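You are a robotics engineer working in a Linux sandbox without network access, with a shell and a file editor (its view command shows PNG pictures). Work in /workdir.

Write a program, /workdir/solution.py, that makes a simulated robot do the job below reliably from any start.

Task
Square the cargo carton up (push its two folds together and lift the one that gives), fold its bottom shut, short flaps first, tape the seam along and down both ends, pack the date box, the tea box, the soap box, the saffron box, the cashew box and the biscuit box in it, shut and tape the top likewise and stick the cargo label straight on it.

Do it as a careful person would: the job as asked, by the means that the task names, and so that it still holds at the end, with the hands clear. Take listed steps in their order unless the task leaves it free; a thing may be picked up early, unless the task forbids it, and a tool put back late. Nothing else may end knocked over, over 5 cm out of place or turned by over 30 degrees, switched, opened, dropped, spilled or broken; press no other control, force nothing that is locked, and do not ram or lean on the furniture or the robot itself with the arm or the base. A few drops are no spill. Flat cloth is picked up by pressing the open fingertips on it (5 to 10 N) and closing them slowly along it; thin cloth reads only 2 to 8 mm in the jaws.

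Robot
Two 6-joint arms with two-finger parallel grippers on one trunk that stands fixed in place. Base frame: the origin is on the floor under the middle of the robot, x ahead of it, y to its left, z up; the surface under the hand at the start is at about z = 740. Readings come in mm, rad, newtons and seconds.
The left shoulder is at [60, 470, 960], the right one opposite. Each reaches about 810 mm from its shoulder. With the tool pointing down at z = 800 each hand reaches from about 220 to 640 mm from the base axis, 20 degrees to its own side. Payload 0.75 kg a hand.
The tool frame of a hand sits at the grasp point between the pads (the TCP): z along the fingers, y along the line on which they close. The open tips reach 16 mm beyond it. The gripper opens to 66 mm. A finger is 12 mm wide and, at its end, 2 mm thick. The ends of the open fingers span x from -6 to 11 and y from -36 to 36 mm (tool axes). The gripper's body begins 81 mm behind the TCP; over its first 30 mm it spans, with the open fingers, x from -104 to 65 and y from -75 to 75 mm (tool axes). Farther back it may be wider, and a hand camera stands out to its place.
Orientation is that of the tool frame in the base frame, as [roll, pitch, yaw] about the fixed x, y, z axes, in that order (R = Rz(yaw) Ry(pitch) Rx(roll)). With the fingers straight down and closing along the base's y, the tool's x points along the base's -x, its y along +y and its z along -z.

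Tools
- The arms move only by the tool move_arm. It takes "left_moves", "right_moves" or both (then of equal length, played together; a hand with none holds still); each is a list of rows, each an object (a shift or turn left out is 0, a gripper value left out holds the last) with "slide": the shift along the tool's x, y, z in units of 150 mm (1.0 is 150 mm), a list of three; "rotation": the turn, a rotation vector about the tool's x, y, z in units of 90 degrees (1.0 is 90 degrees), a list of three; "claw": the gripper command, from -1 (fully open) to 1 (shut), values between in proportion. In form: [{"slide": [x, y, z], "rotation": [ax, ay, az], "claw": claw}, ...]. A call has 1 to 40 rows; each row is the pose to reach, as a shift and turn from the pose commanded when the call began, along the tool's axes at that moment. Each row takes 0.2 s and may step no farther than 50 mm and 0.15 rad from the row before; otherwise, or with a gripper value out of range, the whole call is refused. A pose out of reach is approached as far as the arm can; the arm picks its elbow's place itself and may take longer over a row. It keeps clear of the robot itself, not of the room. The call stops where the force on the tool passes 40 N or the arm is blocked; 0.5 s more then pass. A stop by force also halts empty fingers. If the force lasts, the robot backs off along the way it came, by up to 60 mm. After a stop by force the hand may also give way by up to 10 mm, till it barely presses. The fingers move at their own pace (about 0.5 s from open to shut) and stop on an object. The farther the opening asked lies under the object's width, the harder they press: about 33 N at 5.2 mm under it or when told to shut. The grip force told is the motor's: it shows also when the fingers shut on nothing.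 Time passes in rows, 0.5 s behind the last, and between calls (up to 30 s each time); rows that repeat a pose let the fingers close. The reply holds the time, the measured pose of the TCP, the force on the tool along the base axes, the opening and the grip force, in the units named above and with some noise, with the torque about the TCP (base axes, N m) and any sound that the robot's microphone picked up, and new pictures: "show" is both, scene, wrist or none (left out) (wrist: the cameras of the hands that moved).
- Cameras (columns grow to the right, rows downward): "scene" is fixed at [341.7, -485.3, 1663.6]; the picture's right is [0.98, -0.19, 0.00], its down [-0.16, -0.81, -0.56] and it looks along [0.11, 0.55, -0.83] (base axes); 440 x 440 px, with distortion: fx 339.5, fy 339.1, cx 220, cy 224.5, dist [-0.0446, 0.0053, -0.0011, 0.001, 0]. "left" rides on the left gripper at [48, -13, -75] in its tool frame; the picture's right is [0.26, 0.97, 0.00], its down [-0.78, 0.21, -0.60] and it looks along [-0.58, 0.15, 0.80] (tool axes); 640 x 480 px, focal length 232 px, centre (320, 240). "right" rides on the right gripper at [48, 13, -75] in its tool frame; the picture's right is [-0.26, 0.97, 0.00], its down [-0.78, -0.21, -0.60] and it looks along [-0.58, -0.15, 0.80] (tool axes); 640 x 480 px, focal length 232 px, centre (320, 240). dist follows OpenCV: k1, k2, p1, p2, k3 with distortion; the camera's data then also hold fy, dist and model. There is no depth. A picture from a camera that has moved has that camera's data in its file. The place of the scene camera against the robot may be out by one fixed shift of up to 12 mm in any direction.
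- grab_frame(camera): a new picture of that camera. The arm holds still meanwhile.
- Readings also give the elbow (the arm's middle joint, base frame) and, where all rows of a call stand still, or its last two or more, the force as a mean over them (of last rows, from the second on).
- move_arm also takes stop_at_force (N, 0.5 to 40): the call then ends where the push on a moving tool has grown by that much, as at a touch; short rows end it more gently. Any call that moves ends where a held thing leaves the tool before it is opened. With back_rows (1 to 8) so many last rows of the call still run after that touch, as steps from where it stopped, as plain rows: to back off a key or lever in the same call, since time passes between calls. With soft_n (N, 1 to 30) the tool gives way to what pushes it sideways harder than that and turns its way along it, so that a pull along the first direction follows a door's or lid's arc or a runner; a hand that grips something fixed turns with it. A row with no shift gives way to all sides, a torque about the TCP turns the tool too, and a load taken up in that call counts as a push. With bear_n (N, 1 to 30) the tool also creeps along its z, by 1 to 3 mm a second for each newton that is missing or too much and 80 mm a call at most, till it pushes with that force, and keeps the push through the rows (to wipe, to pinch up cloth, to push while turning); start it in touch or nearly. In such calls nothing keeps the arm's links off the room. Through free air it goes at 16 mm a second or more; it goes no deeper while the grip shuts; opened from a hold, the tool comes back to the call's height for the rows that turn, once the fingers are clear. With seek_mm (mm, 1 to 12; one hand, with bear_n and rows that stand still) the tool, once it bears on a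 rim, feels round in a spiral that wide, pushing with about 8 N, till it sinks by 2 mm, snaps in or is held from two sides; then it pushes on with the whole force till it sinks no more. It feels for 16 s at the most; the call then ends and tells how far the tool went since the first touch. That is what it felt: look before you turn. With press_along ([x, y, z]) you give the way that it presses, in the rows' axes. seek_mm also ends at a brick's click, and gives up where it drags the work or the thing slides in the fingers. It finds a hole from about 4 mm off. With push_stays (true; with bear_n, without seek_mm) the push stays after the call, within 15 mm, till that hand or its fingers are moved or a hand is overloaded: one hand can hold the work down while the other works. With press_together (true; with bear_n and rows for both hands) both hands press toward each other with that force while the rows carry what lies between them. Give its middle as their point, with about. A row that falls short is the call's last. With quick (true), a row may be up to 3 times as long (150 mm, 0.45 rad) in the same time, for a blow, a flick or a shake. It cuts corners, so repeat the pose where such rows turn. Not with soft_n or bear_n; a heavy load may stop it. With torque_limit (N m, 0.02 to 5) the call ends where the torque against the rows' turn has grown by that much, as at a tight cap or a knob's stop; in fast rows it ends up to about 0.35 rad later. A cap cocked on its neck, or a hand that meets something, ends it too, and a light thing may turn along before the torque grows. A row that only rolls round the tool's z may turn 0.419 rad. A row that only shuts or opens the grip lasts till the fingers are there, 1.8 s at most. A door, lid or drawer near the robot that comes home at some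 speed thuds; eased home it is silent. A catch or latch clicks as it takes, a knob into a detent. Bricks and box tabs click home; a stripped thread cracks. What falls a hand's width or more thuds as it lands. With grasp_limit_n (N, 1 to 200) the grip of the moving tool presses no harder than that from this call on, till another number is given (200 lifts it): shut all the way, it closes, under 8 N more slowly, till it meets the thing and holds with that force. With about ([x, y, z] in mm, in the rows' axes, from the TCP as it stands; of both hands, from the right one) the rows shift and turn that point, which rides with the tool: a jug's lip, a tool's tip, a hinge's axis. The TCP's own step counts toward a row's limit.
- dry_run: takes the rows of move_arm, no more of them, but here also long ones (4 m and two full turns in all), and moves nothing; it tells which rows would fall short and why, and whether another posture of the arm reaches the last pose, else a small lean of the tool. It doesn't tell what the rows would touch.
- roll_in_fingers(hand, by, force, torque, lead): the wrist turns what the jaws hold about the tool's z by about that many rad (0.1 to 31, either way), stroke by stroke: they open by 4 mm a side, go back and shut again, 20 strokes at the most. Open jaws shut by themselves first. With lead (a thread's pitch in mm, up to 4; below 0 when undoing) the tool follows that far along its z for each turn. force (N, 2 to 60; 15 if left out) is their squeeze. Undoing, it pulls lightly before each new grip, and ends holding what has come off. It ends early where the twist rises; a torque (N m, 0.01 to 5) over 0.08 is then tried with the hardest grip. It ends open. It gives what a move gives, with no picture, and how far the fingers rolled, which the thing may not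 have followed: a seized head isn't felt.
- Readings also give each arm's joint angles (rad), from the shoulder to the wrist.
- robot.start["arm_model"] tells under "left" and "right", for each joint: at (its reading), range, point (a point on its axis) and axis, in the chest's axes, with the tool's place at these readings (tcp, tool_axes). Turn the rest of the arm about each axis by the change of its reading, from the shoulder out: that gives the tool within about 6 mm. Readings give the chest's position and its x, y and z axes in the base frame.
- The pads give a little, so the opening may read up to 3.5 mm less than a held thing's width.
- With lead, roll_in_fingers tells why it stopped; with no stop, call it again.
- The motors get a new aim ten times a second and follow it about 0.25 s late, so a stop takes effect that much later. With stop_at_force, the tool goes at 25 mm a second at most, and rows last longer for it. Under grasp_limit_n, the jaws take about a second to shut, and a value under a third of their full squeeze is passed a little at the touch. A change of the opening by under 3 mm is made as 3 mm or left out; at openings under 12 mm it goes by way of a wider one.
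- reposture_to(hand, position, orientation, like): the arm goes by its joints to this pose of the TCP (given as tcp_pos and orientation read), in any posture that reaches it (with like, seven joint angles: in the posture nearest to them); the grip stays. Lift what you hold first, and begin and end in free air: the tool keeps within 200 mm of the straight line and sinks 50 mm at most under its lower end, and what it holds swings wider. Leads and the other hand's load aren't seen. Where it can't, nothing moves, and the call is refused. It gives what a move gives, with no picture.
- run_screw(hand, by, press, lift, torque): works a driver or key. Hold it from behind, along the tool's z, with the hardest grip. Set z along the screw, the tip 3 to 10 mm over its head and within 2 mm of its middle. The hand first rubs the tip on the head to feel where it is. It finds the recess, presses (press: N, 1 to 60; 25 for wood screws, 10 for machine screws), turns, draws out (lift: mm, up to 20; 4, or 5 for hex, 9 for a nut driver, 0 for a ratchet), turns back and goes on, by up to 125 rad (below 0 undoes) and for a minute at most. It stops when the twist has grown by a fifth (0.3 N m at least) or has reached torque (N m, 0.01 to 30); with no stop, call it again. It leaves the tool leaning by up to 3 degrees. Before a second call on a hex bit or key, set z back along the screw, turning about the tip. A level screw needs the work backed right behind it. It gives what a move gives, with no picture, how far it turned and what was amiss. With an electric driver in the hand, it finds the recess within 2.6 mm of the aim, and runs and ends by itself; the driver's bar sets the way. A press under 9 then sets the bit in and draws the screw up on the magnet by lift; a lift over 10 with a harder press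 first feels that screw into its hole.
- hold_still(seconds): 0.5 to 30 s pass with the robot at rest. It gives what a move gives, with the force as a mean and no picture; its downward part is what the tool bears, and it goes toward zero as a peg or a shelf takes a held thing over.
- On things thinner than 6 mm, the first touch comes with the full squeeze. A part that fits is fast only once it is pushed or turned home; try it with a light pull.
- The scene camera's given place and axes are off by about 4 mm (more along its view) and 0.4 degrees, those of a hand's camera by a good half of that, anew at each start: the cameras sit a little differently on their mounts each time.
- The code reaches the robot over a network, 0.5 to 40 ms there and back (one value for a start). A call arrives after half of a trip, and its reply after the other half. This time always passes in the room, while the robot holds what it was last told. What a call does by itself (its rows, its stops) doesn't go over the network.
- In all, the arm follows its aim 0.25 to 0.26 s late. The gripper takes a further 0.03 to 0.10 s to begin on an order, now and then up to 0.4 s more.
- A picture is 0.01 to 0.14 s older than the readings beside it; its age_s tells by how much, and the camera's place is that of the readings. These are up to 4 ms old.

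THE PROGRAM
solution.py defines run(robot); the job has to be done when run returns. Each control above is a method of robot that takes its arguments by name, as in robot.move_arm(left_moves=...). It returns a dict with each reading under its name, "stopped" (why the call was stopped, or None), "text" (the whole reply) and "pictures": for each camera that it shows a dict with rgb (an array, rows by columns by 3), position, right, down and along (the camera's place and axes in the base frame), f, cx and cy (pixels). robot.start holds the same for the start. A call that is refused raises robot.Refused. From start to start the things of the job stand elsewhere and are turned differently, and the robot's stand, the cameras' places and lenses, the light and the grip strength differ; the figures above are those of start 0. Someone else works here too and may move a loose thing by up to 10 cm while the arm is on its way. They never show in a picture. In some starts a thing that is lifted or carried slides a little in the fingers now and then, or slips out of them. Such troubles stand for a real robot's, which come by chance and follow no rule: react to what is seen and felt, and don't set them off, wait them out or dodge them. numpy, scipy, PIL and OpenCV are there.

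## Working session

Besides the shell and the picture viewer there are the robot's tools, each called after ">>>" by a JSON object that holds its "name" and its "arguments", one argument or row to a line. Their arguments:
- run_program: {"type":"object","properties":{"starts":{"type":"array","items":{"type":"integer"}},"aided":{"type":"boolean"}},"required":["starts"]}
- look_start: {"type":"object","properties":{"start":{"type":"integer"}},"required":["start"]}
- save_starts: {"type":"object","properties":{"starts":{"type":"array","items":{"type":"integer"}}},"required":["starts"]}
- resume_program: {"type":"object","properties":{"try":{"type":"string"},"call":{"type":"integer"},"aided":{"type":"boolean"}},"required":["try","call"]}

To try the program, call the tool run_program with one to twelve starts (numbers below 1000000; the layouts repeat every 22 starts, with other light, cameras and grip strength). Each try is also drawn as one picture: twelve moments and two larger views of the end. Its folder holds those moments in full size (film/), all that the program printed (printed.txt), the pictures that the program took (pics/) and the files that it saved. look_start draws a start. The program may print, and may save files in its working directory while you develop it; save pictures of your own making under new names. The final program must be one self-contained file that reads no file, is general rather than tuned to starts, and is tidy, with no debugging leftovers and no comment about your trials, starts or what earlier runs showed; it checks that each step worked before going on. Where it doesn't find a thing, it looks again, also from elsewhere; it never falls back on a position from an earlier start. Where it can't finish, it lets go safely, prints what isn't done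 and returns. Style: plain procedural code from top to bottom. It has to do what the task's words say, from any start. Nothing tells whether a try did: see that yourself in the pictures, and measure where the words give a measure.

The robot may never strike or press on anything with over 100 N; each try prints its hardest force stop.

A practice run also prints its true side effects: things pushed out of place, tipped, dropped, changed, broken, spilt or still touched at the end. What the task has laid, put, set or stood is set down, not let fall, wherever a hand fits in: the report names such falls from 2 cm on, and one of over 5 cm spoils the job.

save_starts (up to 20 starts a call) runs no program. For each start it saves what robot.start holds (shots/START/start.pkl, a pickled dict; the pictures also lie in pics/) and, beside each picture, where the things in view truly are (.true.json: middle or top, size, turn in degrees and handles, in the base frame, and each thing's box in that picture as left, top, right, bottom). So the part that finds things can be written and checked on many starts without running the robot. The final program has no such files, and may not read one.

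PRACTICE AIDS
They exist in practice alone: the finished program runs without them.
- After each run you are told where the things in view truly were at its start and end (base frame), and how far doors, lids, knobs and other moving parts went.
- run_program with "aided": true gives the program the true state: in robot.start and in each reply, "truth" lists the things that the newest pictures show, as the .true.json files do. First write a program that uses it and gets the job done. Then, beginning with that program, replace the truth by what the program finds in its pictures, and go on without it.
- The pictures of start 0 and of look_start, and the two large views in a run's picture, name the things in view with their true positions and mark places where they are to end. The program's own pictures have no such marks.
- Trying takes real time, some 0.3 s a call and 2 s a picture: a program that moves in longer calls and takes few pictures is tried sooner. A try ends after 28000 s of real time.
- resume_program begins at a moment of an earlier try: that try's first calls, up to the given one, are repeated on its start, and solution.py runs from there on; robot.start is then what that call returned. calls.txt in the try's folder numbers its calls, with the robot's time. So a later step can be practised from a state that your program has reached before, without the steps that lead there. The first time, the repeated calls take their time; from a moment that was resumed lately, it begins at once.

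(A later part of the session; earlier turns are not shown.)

```bash
cd /workdir; sed -i 's/^HIGHER = .*/HIGHER = (0, -1, -3, 2, -5, 4, 0, -2)               # how much higher the right fold is pushed, attempt by attempt/' src/p4.py; cat src/p5.py src/p6.py
```

```text
# ---------------------------------------------------------------- folding the flaps

DOWN = np.diag([1.0, -1, -1])


def on_top(x, y, z):
    """A point given from the middle of the carton's top."""
    return CARTON['middle'] + CARTON['axes'] @ [x, y, 52.5 + z]


def lean(a, b, roll=0):
    """A tool whose back leans by a towards the carton's +x and by b towards its +y."""
    return CARTON['axes'] @ rx(-b) @ ry(a) @ DOWN @ rz(roll)


def on_flap(k, angle, radius, along, off, skew=0):
    """A point on the outside of a flap, and the way that the flap faces."""
    wall, out, _, height = side_of(skew, k)
    way, face = cos(angle) * UP - sin(angle) * out, sin(angle) * UP + cos(angle) * out
    point = wall + height * UP + radius * way + (1.75 + off) * face + along * np.array([k % 2, 1 - k % 2, 0])
    return CARTON['middle'] + CARTON['axes'] @ point, CARTON['axes'] @ face


def short_flap_pose(hand, angle, gap, force=0, off=0):
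    """A finger's pad on the hand's short flap; as the flaps go down they pull the carton square."""
    skew = CARTON['skew'] * np.interp(angle, [4, 28], [1, 0])
    if hand == 'left':
        point, face = on_flap(0, angle, np.interp(angle, [50, 90], [60, 54]), np.interp(angle, [30, 70], [0, 10]), off, skew)
        axes = lean(np.interp(angle, [0, 70], [30, 45]), np.interp(angle, [20, 60], [-10, 2]), np.interp(angle, [40, 95], [90, 10]))
    else:
        point, face = on_flap(2, angle, np.interp(angle, [50, 90], [60, 44]), np.interp(angle, [20, 60], [0, -8]), off, skew)
        axes = lean(np.interp(angle, [0, 50, 90], [-20, -30, -40]), np.interp(angle, [0, 50, 90], [20, 15, 20]),
                    np.interp(angle, [35, 85], [-90, 0]))
    return at(point, rz(-skew) @ axes, (2, -gap / 2, 16), -force * face)


def straddle(x, y, z, angle, gap, down=0, side=0):
    """The left hand astride long flap 3, its inner fingertip on the short flap."""
    return at(on_top(x, y, z), lean(42, angle, 180), (2, gap / 2, 16), CARTON['axes'] @ [0, side, -down])


def long_flap_pose(hand, angle, force=0, off=0, side=0):
    if hand == 'left':
        point, face = on_flap(3, angle, np.interp(angle, [0, 30, 90], [66, 62, 58]), 75, off)
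        return at(point, lean(15, -32), TIP, -force * face)
    point, face = on_flap(1, angle, np.interp(angle, [0, 30, 50, 90], [62, 48, 45, 52]), 85, off)
    return at(point, lean(-22, np.interp(angle, [0, 90], [34, 30])), (2, 34, 16), side * CARTON['axes'][:, 1] - force * face)


def fold_short_flaps():
    """Both hands fold the short flaps and go on holding them."""
    def astride(start, lift):
        return {hand: moved(short_flap_pose(hand, start[hand], 36, off=15), lift * UP) for hand in HANDS}

    start = dict.fromkeys(HANDS, 0)
    for hand in HANDS:
        travel(hand, astride(start, 42)[hand], *[short_flap_pose(hand, angle, 36) for angle in range(0, 101, 20)], gap=36)
    for attempt in range(4):
        need(attempt < 3, 'the fingers do not get astride the short flaps')
        seen = see_carton()
        start = dict(zip(HANDS, seen[::2] * min(attempt, 1)))
        glide_both([astride(start, 36)], free=True)
        glide_both([astride(start, 0)])
        if max(missed(hand) for hand in HANDS) < 11:
            break
        glide_both([astride(start, 42)])
    settle(*HANDS)
    glide_both([{hand: short_flap_pose(hand, 0, 36, off=3) for hand in HANDS}], step=8)
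    angles = [*range(0, 15, 2), *range(16, 31, 3), *range(32, 101, 4)]
    gaps = [np.interp(a, [45, 85], [36, 0]) for a in angles]
    paths = {hand: [short_flap_pose(hand, a, gap, min(a / 2, 8)) for a, gap in zip(angles, gaps)] for hand in HANDS}
    done = play(paths, dict.fromkeys(HANDS, gaps))
    need(done and max(missed(hand) for hand in HANDS) < 25, 'the short flaps do not go down')
    note_carton(skew=0, upper=(95, 0, 95, 0))


def trap_short_flaps():
    """The left hand lets its short flap up, pushes it down again astride a long flap and leans that over both."""
    glide('left', moved(aim_of('left'), 25 * UP), at(on_top(115, 0, 100), aim_of('left')[1]), gap=44, free=True)
    note_carton(upper=(50, 0, 95, 0))
    travel('left', straddle(140, -64, 75, 0, 44), straddle(88, -68, -10, 0, 44), straddle(88, -80, -7, 48, 10))
    see_carton()
    glide('left', straddle(135, -64, 70, 0, 44), free=True)
    done = glide('left', straddle(96, -64, 40, 0, 44), straddle(90, -66, 15, 0, 44, 8), straddle(88, -68, -10, 0, 44, 10), step=6)
    angles = range(0, 49, 4)
    gaps = [np.interp(a, [0, 20, 48], [36, 20, 10]) for a in angles]
    path = [straddle(88, np.interp(a, [0, 20], [-71, -80]), np.interp(a, [20, 48], [-10, -7]), a, gap, 11) for a, gap in zip(angles, gaps)]
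    need(done and play({'left': path}, {'left': gaps}) and missed('left') < 25, 'the first long flap does not go over the short ones')
    note_carton(upper=(90, 0, 90, 42))


def fold_second_long_flap():
    """The right hand folds long flap 1, pushing against the left one, and ends with a finger on it and one on its wall."""
    axes = aim_of('right')[1]
    glide('right', moved(aim_of('right'), CARTON['axes'] @ [0, 10, 15]), at(on_top(-75, 30, 70), axes),
          at(on_top(-45, 70, 125), lean(-12, 25)), step=15)
    angles = range(0, 91, 3)
    forces, gaps = np.interp(angles, [0, 14, 78, 90], [0, 10, 12, 22]), list(np.interp(angles, [40, 70], [10, 16]))
    for _ in range(3):
        glide('right', moved(long_flap_pose('right', 0, off=15), 55 * UP), step=15, free=True)
        see_carton()
        glide('right', long_flap_pose('right', 0, off=15), gap=66, free=True)
        held = [straddle(88, -80, -7, np.interp(a, [36, 60], [48, 22]), gap, np.interp(a, [50, 80], [11, 3]), force * cos(a))
                for a, force, gap in zip(angles, forces, gaps)]
        glide_both([{'left': held[0], 'right': long_flap_pose('right', 0, off=3)}], {'left': 10})
        pressing = [long_flap_pose('right', a, force) for a, force in zip(angles, forces)]
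        if play({'left': held, 'right': pressing}, {'left': gaps}) and missed('right') < 20:
            return
        glide('right', moved(pose_of('right'), CARTON['axes'] @ [0, 25, 40]))
        note_carton(upper=(90, 30, 90, 20))
    need(False, 'the second long flap does not go down')


def fold_first_long_flap():
    """The left hand folds long flap 3; both creases are pressed, and spring back half way over the short flaps."""
    hold = aim_of('left')
    way_out = [moved(hold, -back * hold[1][:, 2] - side * CARTON['axes'][:, 1]) for back, side in ((12, 3), (50, 4), (100, 4))]
    glide('left', *way_out, gap=34, step=10)
    note_carton(upper=(90, 90, 90, 22))
    travel('left', long_flap_pose('left', 22, off=20), long_flap_pose('left', 90), gap=0)
    see_carton()
    glide('left', long_flap_pose('left', 22, off=3))
    angles = range(22, 91, 4)
    forces = np.interp(angles, [22, 34, 78, 90], [0, 9, 10, 16])
    done = play({'left': [long_flap_pose('left', a, force) for a, force in zip(angles, forces)],
                 'right': [long_flap_pose('right', 90, 22, side=-force * cos(a)) for a, force in zip(angles, forces)]})
    need(done and missed('left') < 25, 'the first long flap does not go down')
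    wait(15)
    glide_both([{hand: long_flap_pose(hand, *where) for hand in HANDS} for where in ((85, 3), (70, 3), (55, 3), (45, 0, 40))], step=10)
    note_carton(upper=(88, 53, 88, 53))


def shut_flaps():
    fold_short_flaps()
    trap_short_flaps()
    fold_second_long_flap()
    fold_first_long_flap()
    need(min(see_carton()[1::2]) > 35, 'the long flaps do not stay folded')


# ---------------------------------------------------------------- taping

HANGING = tilted(0, 52, 180).T                             # the gun's axes in the tool, once it hangs in the jaws
ON_SEAM = np.array([[-1.0, 0, 0], [0, 0, 1], [0, 1, 0]])   # its axes in the carton's, with the handle level
GUN_BALLS = [(230, -35, 0, 28), (200, -10, 0, 35), (125, 26, 0, 60), (40, 0, 0, 20), (-50, 0, 0, 20)]
ON_EDGE = (2, 3, 4)                                        # their numbers among the ways that the gun may lie
END, TAIL = 135.5, 52                                      # where the roller's middle is on an end wall; how far down it goes


def on_handle(x):
    """A point of the lying gun's handle, from the point of the table under its hub."""
    return GUN_LIES[LIE['gun']][0] @ ([x, 0, 0] - HUB) + 27 * UP


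def gun_grasp(place, lift=0, back=0):
    return at(beside(place, *on_handle(35) + lift * UP), tilted(place[2], 42, 180), (0, 0, back))


def rolling_over(place):
    """The poses that roll a gun which lies upside down about its hub till it tips, and the one that is clear of it then."""
    turns = [rz(place[2]) @ ry(np.interp(angle, [0, 60], [10, 32])) @ rx(angle) for angle in range(0, 131, 10)]
    poses = [at(beside(place, 0, 0, 64) + axes @ [-87, HUB[1], -6], axes @ HANGING.T) for axes in turns]
    return poses + [moved(poses[-1], -125 * poses[-1][1][:, 2])]


def gun_path(place):
    return [gun_grasp(place, 50, 40), gun_grasp(place)] + (rolling_over(place)[::2] if LIE['gun'] else [gun_grasp(place, 150)])


def gun_grasp_cost(place, margin=0):
    """How badly the gun's place suits the right arm, even if it should lie farther off by margin."""
    place = place + np.r_[margin * unit(place[:2] - SHOULDER['right'][:2]), 0]
    near_edge = max(0, SHOULDER['right'][1] - 30 - place[1])
    return lack_of_room('right', gun_path(place), 44, ('gun', 'table')) + crowding(blocks_of('gun', place), 15, 'gun') + near_edge


def swing_cost(place, goal):
    """By how much the handle is beyond easy reach while the gun, dragged to the goal, is swung round there."""
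    ends = [beside(np.r_[goal[:2], angle], *on_handle(-35)) for angle in np.linspace(place[2], goal[2], 4)]
    return (goal[2] != place[2]) * max(0, max(norm((end - SHOULDER['right'])[:2]) for end in ends) - 680) / 2


def slide_gun(goal):
    """One stroke towards a place: tip the gun over if it stands on edge, else drag its hub there, else swing its handle round."""
    place = PLACE['gun']
    if LIE['gun'] in ON_EDGE:
        drag('gun', np.r_[beside(place, 0, -85, 0)[:2], place[2]], {'right': (0, 48, 58)}, 0, 0, 65)
    elif norm(goal[:2] - place[:2]) > 18:
        drag('gun', np.r_[goal[:2], place[2]], {'right': (0, 0, 54)}, 10, 56)
    else:
        angle = np.clip(wrap(goal[2] - place[2]), -45, 45)
        side = math.copysign(1, angle)
        drag('gun', place + [0, 0, angle + 6 * side], {'right': on_handle(-35) + [0, 28 * side, 0]}, 0, 0)


def make_gun_handy():
    """Tip, drag and swing the gun till it lies well for the right hand, or as well as it can."""
    for _ in range(8):
        place, lie = PLACE['gun'], LIE['gun']
        if lie in ON_EDGE:
            slide_gun(place)
            continue
        if gun_grasp_cost(place) <= 6:
            return
        goal = better_place('gun', place, lambda goal: gun_grasp_cost(goal, 15) + swing_cost(place, goal), range(-180, 180, 15))
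        if not norm(goal - place):
            return
        for _ in range(6):
            slide_gun(goal)
            if LIE['gun'] != lie or norm(PLACE['gun'] - goal) < 20 or gun_grasp_cost(PLACE['gun']) <= 6:
                break
    need(LIE['gun'] not in ON_EDGE, 'the tape gun cannot be laid flat')


def roll_gun_over(place):
    *arc, clear = rolling_over(place)
    carry('right', weight=3.0, lever=HANGING @ [65, -10, 0])
    glide('right', *arc, moved(arc[-1], -6 * UP), step=6)
    carry('right')
    grip('right', 66)
    glide('right', clear, step=6)
    draw_back('right')
    note_place('gun', place)
    locate('gun', 'right', shoot('scene', 'right'))


def see_gun():
    """Measure with the hand's own camera how the gun lies in the jaws. Tells whether it is there."""
    point, axes, _ = pose_of('right')

    def lie(values):
        own = turn(values[:3]) @ HANGING
        return own @ [-38, 0, 6] + values[3:], own

    def model(values):
        handle, own = lie(values)
        return [(point + axes @ (handle + own @ c), axes @ own @ R, half) for c, R, half in HANDLE + HUB_FACE]

    views = shoot('right')
    guess = GUN.get('values', np.zeros(6)) * [0, 1, 0, 1, 0, 1]
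    GUN['values'] = fit(views, model, guess, [1.5, 8, 1.5, 8, 1.5, 8], red_on_rest, (50, 25, 10, 4), 4.0)
    handle, own = lie(GUN['values'])
    GUN.update(roller=handle + own @ ROLLER, axes=own)
    carry('right', [(*(handle + own @ ball[:3]), ball[3]) for ball in GUN_BALLS], 4.0, handle + own @ [100, 10, 0], GUN['roller'])
    return gap_of('right') > 8 and agreement(views, model(GUN['values']), red_on_rest, 4.0) > 0.4


def take_gun():
    """Take the gun by its handle, after rolling it over if it lies upside down."""
    for attempt in range(12):
        make_gun_handy()
        if not come_over('gun', {'right': gun_path(PLACE['gun'])}, 44):
            continue
        place = PLACE['gun']
        glide('right', gun_grasp(place, 22, 20), free=True)
        if feel_to('right', gun_grasp(place, 4), 15 + 2 * attempt, free=True):
            settle('right')
            grip('right', 0, grasp_limit_n=200)
        if 12 < gap_of('right') < 36 and LIE['gun']:
            roll_gun_over(place)
            continue
        if 12 < gap_of('right') < 36:
            ARM['right']['taken'] = aim_of('right')
            carry('right', [(0, 0, 0, 1)], 4.0, HANGING @ [65, 10, 0])
            glide('right', gun_grasp(place, 24), step=5)
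            glide('right', gun_grasp(place, 150))
            GUN.clear()
            if see_gun():
                del ROOM['gun']
                return
            if gap_of('right') > 8:
                glide('right', gun_grasp(place, 4), step=8)
            carry('right')
        grip('right', 44)
        glide('right', moved(aim_of('right'), 20 * (UP - aim_of('right')[1][:, 2])), gun_grasp(place, 150, 40), free=True)
    need(False, 'the tape gun cannot be picked up')


def put_gun_down():
    """Lay the gun as near to its first place as the arm can take it up again, or find it if it falls. Tells whether it got there."""
    place = PLACE['gun at first']
    if gun_grasp_cost(place) > 6:
        place = better_place('gun', place, lambda goal: gun_grasp_cost(goal, 10), (0,))
    shift = GUN['roller'] - GUN['axes'] @ (ROLLER - [38, 0, -6])
    down = [at(pose[0], pose[1], shift) for pose in (gun_grasp(place, lift) for lift in (120, 45, 4))]
    held = gap_of('right') > 8 and travel('right', *down) and glide('right', down[1])
    carry('right')
    if held:
        glide('right', down[2], step=5)
        grip('right', 44)
        glide('right', *[moved(down[2], lift * UP - back * down[2][1][:, 2]) for lift, back in ((21, 20), (86, 40))], free=True)
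    else:
        grip('right', 44)
        wait(2)
    point, axes, _ = pose_of('right')
    note_place('gun', place if held else np.r_[(point + axes @ HANGING @ (HUB - [38, 0, -6]))[:2], heading(axes @ HANGING)])
    locate('gun', 'right', shoot('scene', 'right'))
    return norm(PLACE['gun'][:2] - place[:2]) < 100


def roller_pose(x, z, slope, along=0, down=0, y=0):
    """The gun with its roller at x, y, z from the middle of the top, pushing along the seam and down."""
    axes = CARTON['axes'] @ ry(-slope) @ ON_SEAM @ GUN['axes'].T
    return at(on_top(x, y, z), axes, GUN['roller'], CARTON['axes'] @ [along, 0, -down])


def roll(*points, step=6):
    need(glide('right', *[roller_pose(*point) for point in points], step=step), 'the tape gun was held up')
    point, axes, _ = pose_of('right')
    return (point + axes @ GUN['roller'] - on_top(0, 0, 0)) @ CARTON['axes']


def across_seam(z, down=0):
    """The left hand's open fingertips on both long flaps."""
    return at(on_top(88, 0, z), lean(35, 0, 180), (4, 0, 16), -down * UP)


def beside_seam(z, down=0):
    return at(on_top(10, -58, z), lean(15, -32), TIP, -down * UP)


def lay_tape(place):
    """Roll up the far end, along the seam and down the near end while the left hand holds the carton."""
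    whole = [(-165, 25, 78), (-150, -TAIL, 82), (-END, 20, 78), (0, 12, 78), (102, 12, 76), (104, 12, 38), (END, -TAIL, 38), (160, -76, 70)]
    travel('left', across_seam(75), across_seam(0), gap=66)
    need(travel('right', *[roller_pose(*point) for point in whole]) and see_gun(), 'the tape gun slipped')
    see_carton()
    need(off_from(place) < 30, 'the carton has shifted')
    glide('left', across_seam(50), free=True)
    glide('left', across_seam(42), across_seam(34, 14), across_seam(0, 20), across_seam(0, 24), step=6)
    need(missed('left') < 15, 'the long flaps cannot be pressed shut')
    note_carton(upper=(90,) * 4)
    glide('right', roller_pose(-160, -TAIL + 2, 80), roller_pose(-150, -TAIL, 80), step=8, free=True)
    see_carton()
    x = roll((-END, -TAIL, 82), (-END, -TAIL, 82, 9))[0]
    need(abs(x + 128) < 17, 'the roller does not meet the far end')
    roll((x, -TAIL, 82, 9), (x, -5, 72, 9))
    roll((x, 2, 72, 9), (x, 12, 75, 4), (x + 3, 22, 78), (x + 26, 22, 78), step=4)
    need(see_gun(), 'the tape gun slipped')
    top = roll((x + 27, 14, 78), (x + 27, 14, 78, 0, 9))[2]
    need(abs(top - 13) < 12, 'the roller does not meet the top')
    roll((x + 35, top, 78, 3, 9), (15, top, 80, 3, 9))
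    glide('left', across_seam(3), across_seam(20), at(on_top(150, -60, 70), across_seam(0)[1]), step=10, free=True)
    travel('left', moved(beside_seam(60), CARTON['axes'] @ [-20, -72, 0]), beside_seam(0), gap=0)
    need(see_gun(), 'the tape gun slipped')
    z = roll((102, top, 76, 3, 9), (104, top - 2, 38, 2, 8))[2]
    glide('left', beside_seam(30), beside_seam(0), beside_seam(0, 20), step=10)
    roll((114, z + 2, 38, 4, 7), step=3)
    edge = max(z, top - 4)  # the gun swings back in the jaws once the push is off
    roll((118, z + 2, 38, 4), (140, edge, 39, 3), (141, edge - 18, 39, 2), step=4)
    x = roll((END, edge - 20, 38), (END, edge - 20, 38, -9), step=3)[0]
    need(abs(x - 124) < 16, 'the roller does not meet the near end')
    roll((x, edge - 12 - TAIL, 38, -9, 1), step=4)
    roll((x + 2, -TAIL, 48, -5), (x + 14, -60, 54, -2), (x + 20, -68, 58, -2), (x + 22, -74, 62, -2),
         (x + 24, -76, 70, -2), (x + 40, -74, 70))
    roll((175, -20, 75))
    glide('left', beside_seam(2), beside_seam(30), moved(beside_seam(70), CARTON['axes'] @ [10, -72, 0]), step=10, free=True)
    park('left')


def shows_tape(view, points):
    """Whether most of the points are in the tape's colour or, where it glares, lighter and redder than the bare card beside them."""
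    bare = project(view, np.vstack([points + y * CARTON['axes'][:, 1] for y in (-48, 48)]))
    weights = sample(colour(view, 'card'), bare) + 1e-6
    hue, light = (np.average(sample(view[key], bare), weights=weights) for key in ('hue', 'light'))
    view['colours']['glare'] = ramp(np.abs(view['hue'] - hue + 11), 9, 7) * ramp(view['light'] / max(light, 1), 1.02, 1.06)
    return share_of([view], ('tape', 'glare') if weights.sum() > 4 else ('tape',), points) > 0.5


def tape_holds(depth):
    """Whether tape shows along the seam and down both ends, the near one from this depth on; if not, it gets a second look."""
    near, far, above = [], [], []
    for y, z in ((70, 110), (10, 180)):
        near += look('left', on_top(250, -y, z), on_top(100, 0, -10))
        far += look('right', on_top(-250, y, z), on_top(-100, 0, -10))
        see_carton()
        park('left')
        above += shoot('scene')
        strips = [(near + far + above, [on_top(x + dx, y, 0) for dx in (-6, 0, 6) for y in (-9, 9)]) for x in range(-108, 109, 18)]
        strips += [(views, [on_top(x, y, dz - z) for dz in (-3, 0, 3) for y in (-9, 0, 9)])
                   for views, x, depths in ((near, 123.5, (depth, 24, 36)), (far, -123.5, (24, 36))) for z in depths]
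        if all(any(shows_tape(view, np.array(points)) for view in views) for views, points in strips):
            return True
    return False


def tape_seam():
    taped, layers, place = False, 0, free_place(*WORK_PLACE)
    for _ in range(10):
        take_gun()
        try:
            if not taped:
                lay_tape(place)
                layers += 1
        except RuntimeError as trouble:
            print('Taping is broken off, as %s.' % trouble)
            for hand in HANDS:
                draw_back(hand)
            park('left')
        laid_down = put_gun_down()
        taped = tape_holds(13 if layers < 3 else 24)
        if taped and laid_down:
            return
        if laid_down and off_from(place) > 24:
            slide_carton(place)
    need(taped, 'the tape is not all along the seam and down both ends')


def return_gun():
    """Slide the gun back to where it lay at first, if it had to be pulled nearer."""
    def off():
        return 100 * LIE['gun'] + max(norm(beside(PLACE['gun'], *spot) - beside(home, *spot)) for spot in ((0, 0, 0), -HUB))

    home = PLACE['gun at first']
    for _ in range(8):
        if off() > 28:
            slide_gun(home)
    need(off() < 42, 'the tape gun is not back in its place')
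```

```bash
cd /workdir; cat src/p7.py src/p8.py src/p9.py
```

```text
# ---------------------------------------------------------------- turning the carton over and packing it

DIAGONAL = 29.0   # from the seam to the line through two upright edges
# the quarters of the carton: place along it, side, the hand's lean along it and the grasp's offset from the box's middle
SLOTS = [(55, 1, 0, -9), (55, -1, 0, -9), (-48, 1, 27, 8), (-48, -1, 27, 8)]


def on_edge(hand, middle, azimuth, pitch, roll, over=0, force=0, back=0):
    """Open fingers round an upright edge of the carton, which has turned by over about the line between the hands."""
    line = rz(azimuth)[:, 0]
    inwards = line * MIRROR[hand]
    axes = turn(-line * over) @ turn(np.cross(UP, inwards) * pitch) @ frame(inwards, UP) @ rz(roll)
    return at(middle - inwards * (123 + back), axes, TIP, force * inwards)


def turn_over():
    """Hold the carton between two opposite edges and stand it on its taped bottom."""
    goal = free_place(*PACK_PLACE)

    def station(z, over, pitches, force=0, back=0):
        start = np.r_[CARTON['middle'][:2], heading(CARTON['axes']) % 360 - DIAGONAL]
        x, y, azimuth = start + (goal + [0, 0, DIAGONAL] - start) * over / 180
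        return {hand: on_edge(hand, np.array([x, y, z]), azimuth, pitch, roll, over, force, back)
                for hand, pitch, roll in zip(HANDS, pitches, (168, 0))}

    def swing():
        return [station(932, over, (0, (45 if over < 90 else -25) * cos(over) ** 2), 9) for over in range(0, 181, 5)]

    high, low, first, last = ON_FLAPS - 32, ON_BOTTOM + 32, (15, 45), (-38, -35)
    for hand in HANDS:
        way = [station(880, 0, first, 0, 65), station(high, 0, first)] + swing()[::3] + [station(low, 180, last)]
        travel(hand, *[poses[hand] for poses in way], gap=66)
    see_carton()
    glide_both([station(high, 0, first, 0, 45)], free=True)
    glide_both([station(high, 0, first, 0, 12)], step=10, free=True)
    glide_both([station(high, 0, first), station(high, 0, first, 9)], step=3)
    need(max(missed(hand) for hand in HANDS) < 14, 'the hands do not meet the carton\'s edges')
    glide_both([station(870, 0, first, 9)], step=5)
    glide_both(swing(), step=8)
    glide_both([station(890, 180, (-10, -35), 9), station(low + 21, 180, last, 9)], step=8)
    glide_both([station(low, 180, last, 9)], step=4)
    glide_both([station(low + 2, 180, last), station(low + 4, 180, last, 0, 15), station(low + 36, 180, last, 0, 60)], step=6)
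    note_carton(middle=np.r_[goal[:2], ON_BOTTOM], axes=rz(goal[2]), skew=0, upper=(0,) * 4, lower=(90,) * 4)
    see_carton()


def slide_carton(goal=None):
    """Slide the standing carton between two opposite edges to where it can be shut and taped."""
    goal = free_place(*WORK_PLACE) if goal is None else goal
    level = max(820, CARTON['middle'][2] - 32)

    def station(share, lift, force=0, back=0):
        start = np.r_[CARTON['middle'][:2], heading(CARTON['axes']) % 360]
        x, y, angle = start + (goal - start) * share
        return {hand: on_edge(hand, np.array([x, y, level + lift]), angle - DIAGONAL, pitch, 180, 0, force, back)
                for hand, pitch in zip(HANDS, (30, 59))}

    for _ in range(3):
        if off_from(goal) < 16:
            return
        for hand in HANDS:
            travel(hand, station(0, 40, 0, 65)[hand], *[station(k / 10, 0)[hand] for k in range(11)], gap=66)
        see_carton()
        glide_both([station(0, 0, 0, 45)], free=True)
        glide_both([station(0, 0, 0, 12)], step=10, free=True)
        glide_both([station(0, 0), station(0, 0, 8)], step=3)
        glide_both([station(k / 20, 0, 8) for k in range(1, 21)])
        glide_both([station(1, 0), station(1, 2, 0, 15), station(1, 45, 0, 60)], step=6)
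        note_carton(middle=np.r_[goal[:2], CARTON['middle'][2]], axes=rz(goal[2]))
        see_carton()
    need(off_from(goal) < 25, 'the carton does not stand where it can be shut')


def size_of(name):
    """Length, width and height of a box as it lies, and the height of its grasp."""
    length, width, height = 2 * THINGS[name][LIE[name]][0][0][2]
    return length, width, height, height - 3 if height > 25 else height + 1


def box_grasp(name, slot, place, across, lift=0):
    point = beside(place, slot[3], -TIP[2] * sin(across), size_of(name)[3] + lift)
    return at(point, rz(place[2]) @ rx(across) @ ry(slot[2]) @ DOWN)


def best_grasp(name, slot, place):
    """Cost, half turn and sideways lean of the easiest grasp of a box."""
    best = (np.inf, 0, 0)
    for across in (0, 5, -5, 10, -10, 15, -15, 20, -20):
        for half_turn in (0, 180) if (across / 4) ** 2 < best[0] else ():
            poses = [box_grasp(name, slot, place + [0, 0, half_turn], across, lift) for lift in (70, 0)]
            cost = (across / 4) ** 2 + lack_of_room('left', poses, 66, (name, 'table'), 8) + min(best_run('left', poses)[0], 20) / 2
            best = min(best, (cost, half_turn, across))
    return best


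def topple(name):
    """Push over a box that stands on its end, towards the side that has more room."""
    place, (_, width, height, _) = PLACE[name], size_of(name)
    goals = {side: np.r_[beside(place, 0, side * 0.7 * height, 0)[:2], place[2]] for side in (1, -1)}
    side = min(goals, key=lambda side: crowding(blocks_of(name, goals[side]), 60, name) + goals[side][0] / 50)
    drag(name, goals[side], {'left': (0, -side * (width / 2 + 14), height - 12)}, 0, 0)


def take_box(name, slot):
    """Take a box by its long sides, after toppling or sliding it if the hand cannot get at it."""
    for attempt in range(10):
        place, (length, width, height, level) = PLACE[name], size_of(name)
        if height > length:
            topple(name)
            continue
        cost, half_turn, across = best_grasp(name, slot, place)
        if cost > 24:
            goal = better_place(name, place, lambda goal: best_grasp(name, slot, goal)[0], (-30, 0, 30))
            if best_grasp(name, slot, goal)[0] < cost - 5:
                drag(name, goal, {'left': (0, 0, height)}, 5, min(24, width - 12))
                continue
        if not come_over(name, {'left': [box_grasp(name, slot, place + [0, 0, half_turn], across, lift) for lift in (70, 20, 0)]}, 66):
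            continue
        place = PLACE[name] + [0, 0, half_turn]
        hold = box_grasp(name, slot, place, across)
        glide('left', moved(hold, 28 * UP), free=True)
        if feel_to('left', hold, 15 + attempt):
            grip('left', 0, grasp_limit_n=12)
        if abs(gap_of('left') - width) < 8:
            axes, ARM['left']['taken'] = (ry(slot[2]) @ DOWN).T, hold
            carry('left', [(*(axes @ [x - slot[3], 0, height / 2 - level]), 32) for x in (20 - length / 2, 0, length / 2 - 20)], 1.0)
            clear_of_stand = moved(hold, [max(0, 300 - place[0]) / 2, 0, 90])
            if glide('left', moved(hold, 20 * UP), step=6) and glide('left', clear_of_stand) and gap_of('left') > width - 8:
                del ROOM[name]
                return
            carry('left')
        grip('left', 66)
        glide('left', moved(hold, 90 * UP), free=True)
    need(False, 'the %s box cannot be picked up' % name)


def lay_box(name, slot, base):
    """Lower the held box past the flaps onto base, leaning the hand so that it fits in. Tells whether the box got there."""
    (x, side, along, offset), (_, width, _, level) = slot, size_of(name)
    y = side * min(29 + base / 6, 35)
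    across = 0.6 * y
    floor = TABLE + 7.5 + base + level * cos(across) + width / 2 * sin(abs(across))

    def spot(y, z, share=1.0):
        return at(on_top(x + offset, y, z - on_top(0, 0, 0)[2]), CARTON['axes'] @ rx(share * across) @ ry(along) @ DOWN)

    if not travel('left', moved(spot(0, 995, 0), (215 - x) * CARTON['axes'][:, 0]), spot(0, 995, 0), spot(y, 900), spot(y, floor)):
        return False
    see_carton()
    if not glide('left', spot(0, 995, 0), spot(5 * side, 960, 0.2), step=20, free=True) or gap_of('left') < width - 8:
        return False
    low = min(floor + 22, 848)
    if glide('left', spot(y + 8 * side, 900), spot(y + 8 * side, 868), spot(y - 6 * side, 848), spot(y - 6 * side, low), step=10):
        glide('left', spot(y, floor + 12), spot(y, floor), step=4)
    held = gap_of('left') > width - 8
    carry('left')
    grip('left', min(66, width + 14))
    glide('left', spot(y - side, max(floor + 25, pose_of('left')[0][2])), spot(y, 880), spot(0, 965, 0), step=15, free=True)
    return held


def look_inside(bases):
    """For each box, how much of each quarter of the carton shows its colour."""
    travel('left', at(on_top(35, 0, 125), lean(0, 0)), gap=66)
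    views = shoot('left')
    quarters = [block(on_top(x, 42 * side, base - 68), CARTON['axes'], (45, 32, 0)) for (x, side, _, _), base in zip(SLOTS, bases)]
    return {name: np.array([share_of(views, (name,), points_of([quarter], (0,), 14)) for quarter in quarters]) for name in BOXES}


def pack():
    """Lay each box in the lowest quarter and see it there. One that slips is picked up again, unless it has fallen in."""
    park('right')
    bases = np.zeros(len(SLOTS))
    shares = look_inside(bases)
    for name in BOXES:
        for attempt in range(8):
            need(attempt < 7, 'the %s box keeps slipping' % name)
            number = np.flatnonzero(bases <= bases.min() + 8)[0]
            take_box(name, SLOTS[number])
            laid = lay_box(name, SLOTS[number], bases[number])
            carry('left')
            under_hand = np.r_[pose_of('left')[0][:2], PLACE[name][2]]
            before, shares = shares, look_inside(bases)
            gain = shares[name] - before[name]
            if laid and gain[number] > 0.02:
                bases[number] += size_of(name)[2]
                break
            if gain.max() > 0.07:
                bases[gain > 0.4 * gain.max()] += BOXES[name][2] + 6
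                break
            note_place(name, under_hand)
            locate(name, 'left')
    grip('left', 66, grasp_limit_n=200)


# ---------------------------------------------------------------- the label

LABEL_ACROSS = 42   # from the seam to the label's middle


def label_hold(middle, axes, pitch, bend, gap, shift=(0, 0, 0), lie=(0, 0, 0)):
    """The lower finger under the label's near third, which is bent up by an angle; lie is its shift and turn in the fingers."""
    way = axes @ ry(pitch)[:, 0]
    tool = frame(way, np.cross(UP, way))
    point = middle + axes @ (np.array([-19 - 38 * cos(bend), 0, 38 * sin(bend)]) + shift)
    return at(point, tool @ ry(-lie[2]), (2 + lie[0], -gap / 2 * np.sign(tool[2, 1]), 2 + lie[1]))


def on_feeder(pitch, bend, gap, shift=(0, 0, 0)):
    return label_hold(beside(PLACE['label'], 0, 0, LABEL_HEIGHT), rz(PLACE['label'][2]), pitch, bend, gap, shift)


def label_approach(pitch):
    return [on_feeder(pitch, 0, 66, shift) for shift in ((-16, 0, 45), (-8 - 14 * cos(pitch), 0, 0), (0, 0, 0))]


def label_peel(pitch):
    return [on_feeder(pitch, pitch, 0, shift) for shift in ((0, 0, 0), (8, 0, 15), (14, 0, 35), (14, 0, 70), (14, 0, 110), (14, 0, 150))]


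def label_cost(pitch):
    run = best_run('right', label_approach(pitch) + label_peel(pitch))[1]
    cramped = lack_of_room('right', label_approach(pitch)[:2] + [on_feeder(pitch, pitch, 16)], 66, ('label',), 16)
    return pitch / 5 + (1000 if run is None else strain(run)) + cramped


def take_label():
    """Scoop up the end of the label that stands out from the feeder, pinch it and peel the label off."""
    for _ in range(5):
        pitch = min(range(55, 76, 5), key=label_cost)
        if not come_over('label', {'right': label_approach(pitch) + label_peel(pitch)}, 66):
            continue
        glide('right', label_approach(pitch)[1], step=8, free=True)
        settle('right')
        glide('right', label_approach(pitch)[2], step=5)
        bends = list(range(5, pitch + 1, 5)) + [pitch] * 5
        gaps = list(np.interp(bends[:-5], [0, pitch], [66, 16])) + [10, 5, 0, 0, 0]
        play({'right': [on_feeder(pitch, bend, gap) for bend, gap in zip(bends, gaps)]}, {'right': gaps})
        ARM['right']['taken'] = aim_of('right')
        glide('right', *label_peel(pitch)[1:], step=6)
        carry('right', [(0, 0, 25, 42), (0, 0, 70, 42)])
        return
    need(False, 'the label cannot be picked up')


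def over_carton(shift, lie=(0, 0, 0), gap=0):
    return label_hold(on_top(0, LABEL_ACROSS, 0), CARTON['axes'], 40, 40, gap, shift, lie)


def see_label():
    """The shift and turn of the label in the right hand's fingers, or None if it is not there."""
    point, axes, _ = pose_of('right')

    def model(values):
        edge, own, blocks = point + axes @ [2 + values[0], 0, 2 + values[1]], axes @ ry(values[2]), []
        for bend in (0, *values[3:]):
            own = own @ rx(bend)
            blocks.append(block(edge + 19 * own[:, 2], own, (38, 0.2, 19)))
            edge = edge + 38 * own[:, 2]
        return blocks

    for eye in ((150, 0, 190), (110, -90, 210)):
        views = look('left', on_top(*eye), on_top(0, LABEL_ACROSS, 60), CARTON['axes'][:, 1])
        values = fit(views, model, np.zeros(5), [8, 8, 8, 15, 15], white_on_rest, (40, 20, 10, 4), 4.0)
        if agreement(views, model(values), white_on_rest, 4.0) > 0.6:
            return values[:3]
    return None


def dab(x, z, down=0):
    return at(on_top(x, LABEL_ACROSS - 3, z), lean(44, -10, 180), (4, 0, 16), -down * UP)


def stick_label(lie):
    """Lay the label along the seam, press its far end down, draw the fingers out and press all of it."""
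    see_carton()
    glide('right', over_carton((10, 0, 75), lie), free=True)
    settle('right')
    glide('right', *[over_carton((z / 6, 0, z), lie) for z in (60, 36, 12, 2)], step=5)
    travel('left', dab(55, 50), dab(48, 0), gap=36)
    glide('left', dab(44, 10), dab(44, 0), dab(44, 0, 7), step=5)
    carry('right')
    gaps = [4, 8, 12, 14, 14]
    play({'right': [over_carton((0, 0, 2), lie, gap) for gap in gaps]}, {'right': gaps})
    pose = aim_of('right')
    glide('right', moved(pose, -50 * pose[1][:, 2] - 15 * CARTON['axes'][:, 0]), step=4)
    glide('right', moved(aim_of('right'), [0, -90, 50]), free=True)
    park('right')
    glide('left', dab(44, 0), dab(44, 18), step=6)
    for x in (15, -10, -30, -48):
        glide('left', dab(x + 6, 30), dab(x, 8), dab(x, 0), dab(x, 0, 8), dab(x, 0, 8), dab(x, 0), dab(x, 30), step=6)


def check_label():
    views = look('left', on_top(60, 0, 220), on_top(0, 20, 0), CARTON['axes'][:, 0])
    see_carton()
    lying_on_top = [block((0, 0, on_top(0, 0, 0.5)[2] - TABLE), np.eye(3), LABEL[0][2])]
    score, place = find(views, lying_on_top, ('white',), 0.3, white_on_rest, range(0, 180, 10),
                        np.r_[on_top(0, LABEL_ACROSS, 0)[:2], heading(CARTON['axes'])])
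    need(score > 0.6, 'the label is not seen flat on the carton')
    need(abs(wrap(place[2] - heading(CARTON['axes']), 180)) < 8, 'the label sticks askew')


def label_carton():
    for _ in range(3):
        take_label()
        travel('right', over_carton((10, 0, 75)), over_carton((0, 0, 2)))
        lie = see_label()
        if lie is not None:
            stick_label(lie)
            check_label()
            return
        carry('right')
    need(False, 'the label does not stay in the fingers')


# ---------------------------------------------------------------- the job

def let_go():
    """Put back what the hands hold, open them and draw them away."""
    for hand in HANDS:
        try:
            resync(hand)
            if len(ARM[hand]['held']):
                travel(hand, moved(ARM[hand]['taken'], 80 * UP), ARM[hand]['taken'])
                glide(hand, ARM[hand]['taken'], step=6)
            carry(hand)
            grip(hand, min(66, gap_of(hand) + 20))
            draw_back(hand)
            park(hand)
        except Exception as trouble:
            print('The %s hand is not drawn away: %s' % (hand, trouble))


STEPS = [('finding the things', survey), ('squaring the carton', square), ('standing it bottom up', stand_up),
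         ('shutting the bottom', shut_flaps), ('taping the bottom', tape_seam), ('turning it over', turn_over),
         ('packing', pack), ('turning it for shutting', slide_carton), ('shutting the top', shut_flaps), ('taping the top', tape_seam),
         ('labelling', label_carton), ('putting the tape gun back', return_gun)]


def run(robot):
    LINK.update(robot=robot, reply=robot.start)
    for number, (_, step) in enumerate(STEPS):
        try:
            step()
        except Exception as trouble:
            print('Stopped, as %s. Not done: %s.' % (trouble, ', '.join(name for name, _ in STEPS[number:])))
            let_go()
            return
    for hand in HANDS:
        park(hand)
    print('The carton is packed, taped and labelled.')
```

```bash
cd /workdir; cat src/p?.py > solution.py; python3 -m py_compile solution.py; rm -rf src_122; cp -r src src_122; grep -nE "truth|pickle|open\(|imwrite|debug|start [0-9]|trial|run [0-9]" solution.py; python3 -m pyflakes solution.py 2>/dev/null | head; awk 'length>140' solution.py | wc -l; tail -c 200 solution.py; ls runs | grep -E "start(20[89]|21[0-9])$"
```

```text
694:        def misses(trial):
695:            blocks = model(guess + trial * doubt)
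697:                                   for view, cam, (marks, normals, pixels) in zip(views, cameras(guess + trial * doubt), edges)])
698:            return np.r_[np.sign(miss) * np.sqrt(np.log1p((miss / (0.15 * reach + 0.3)) ** 2)) / 2, trial]
0
.' % (trouble, ', '.join(name for name, _ in STEPS[number:])))
            let_go()
            return
    for hand in HANDS:
        park(hand)
    print('The carton is packed, taped and labelled.')
```

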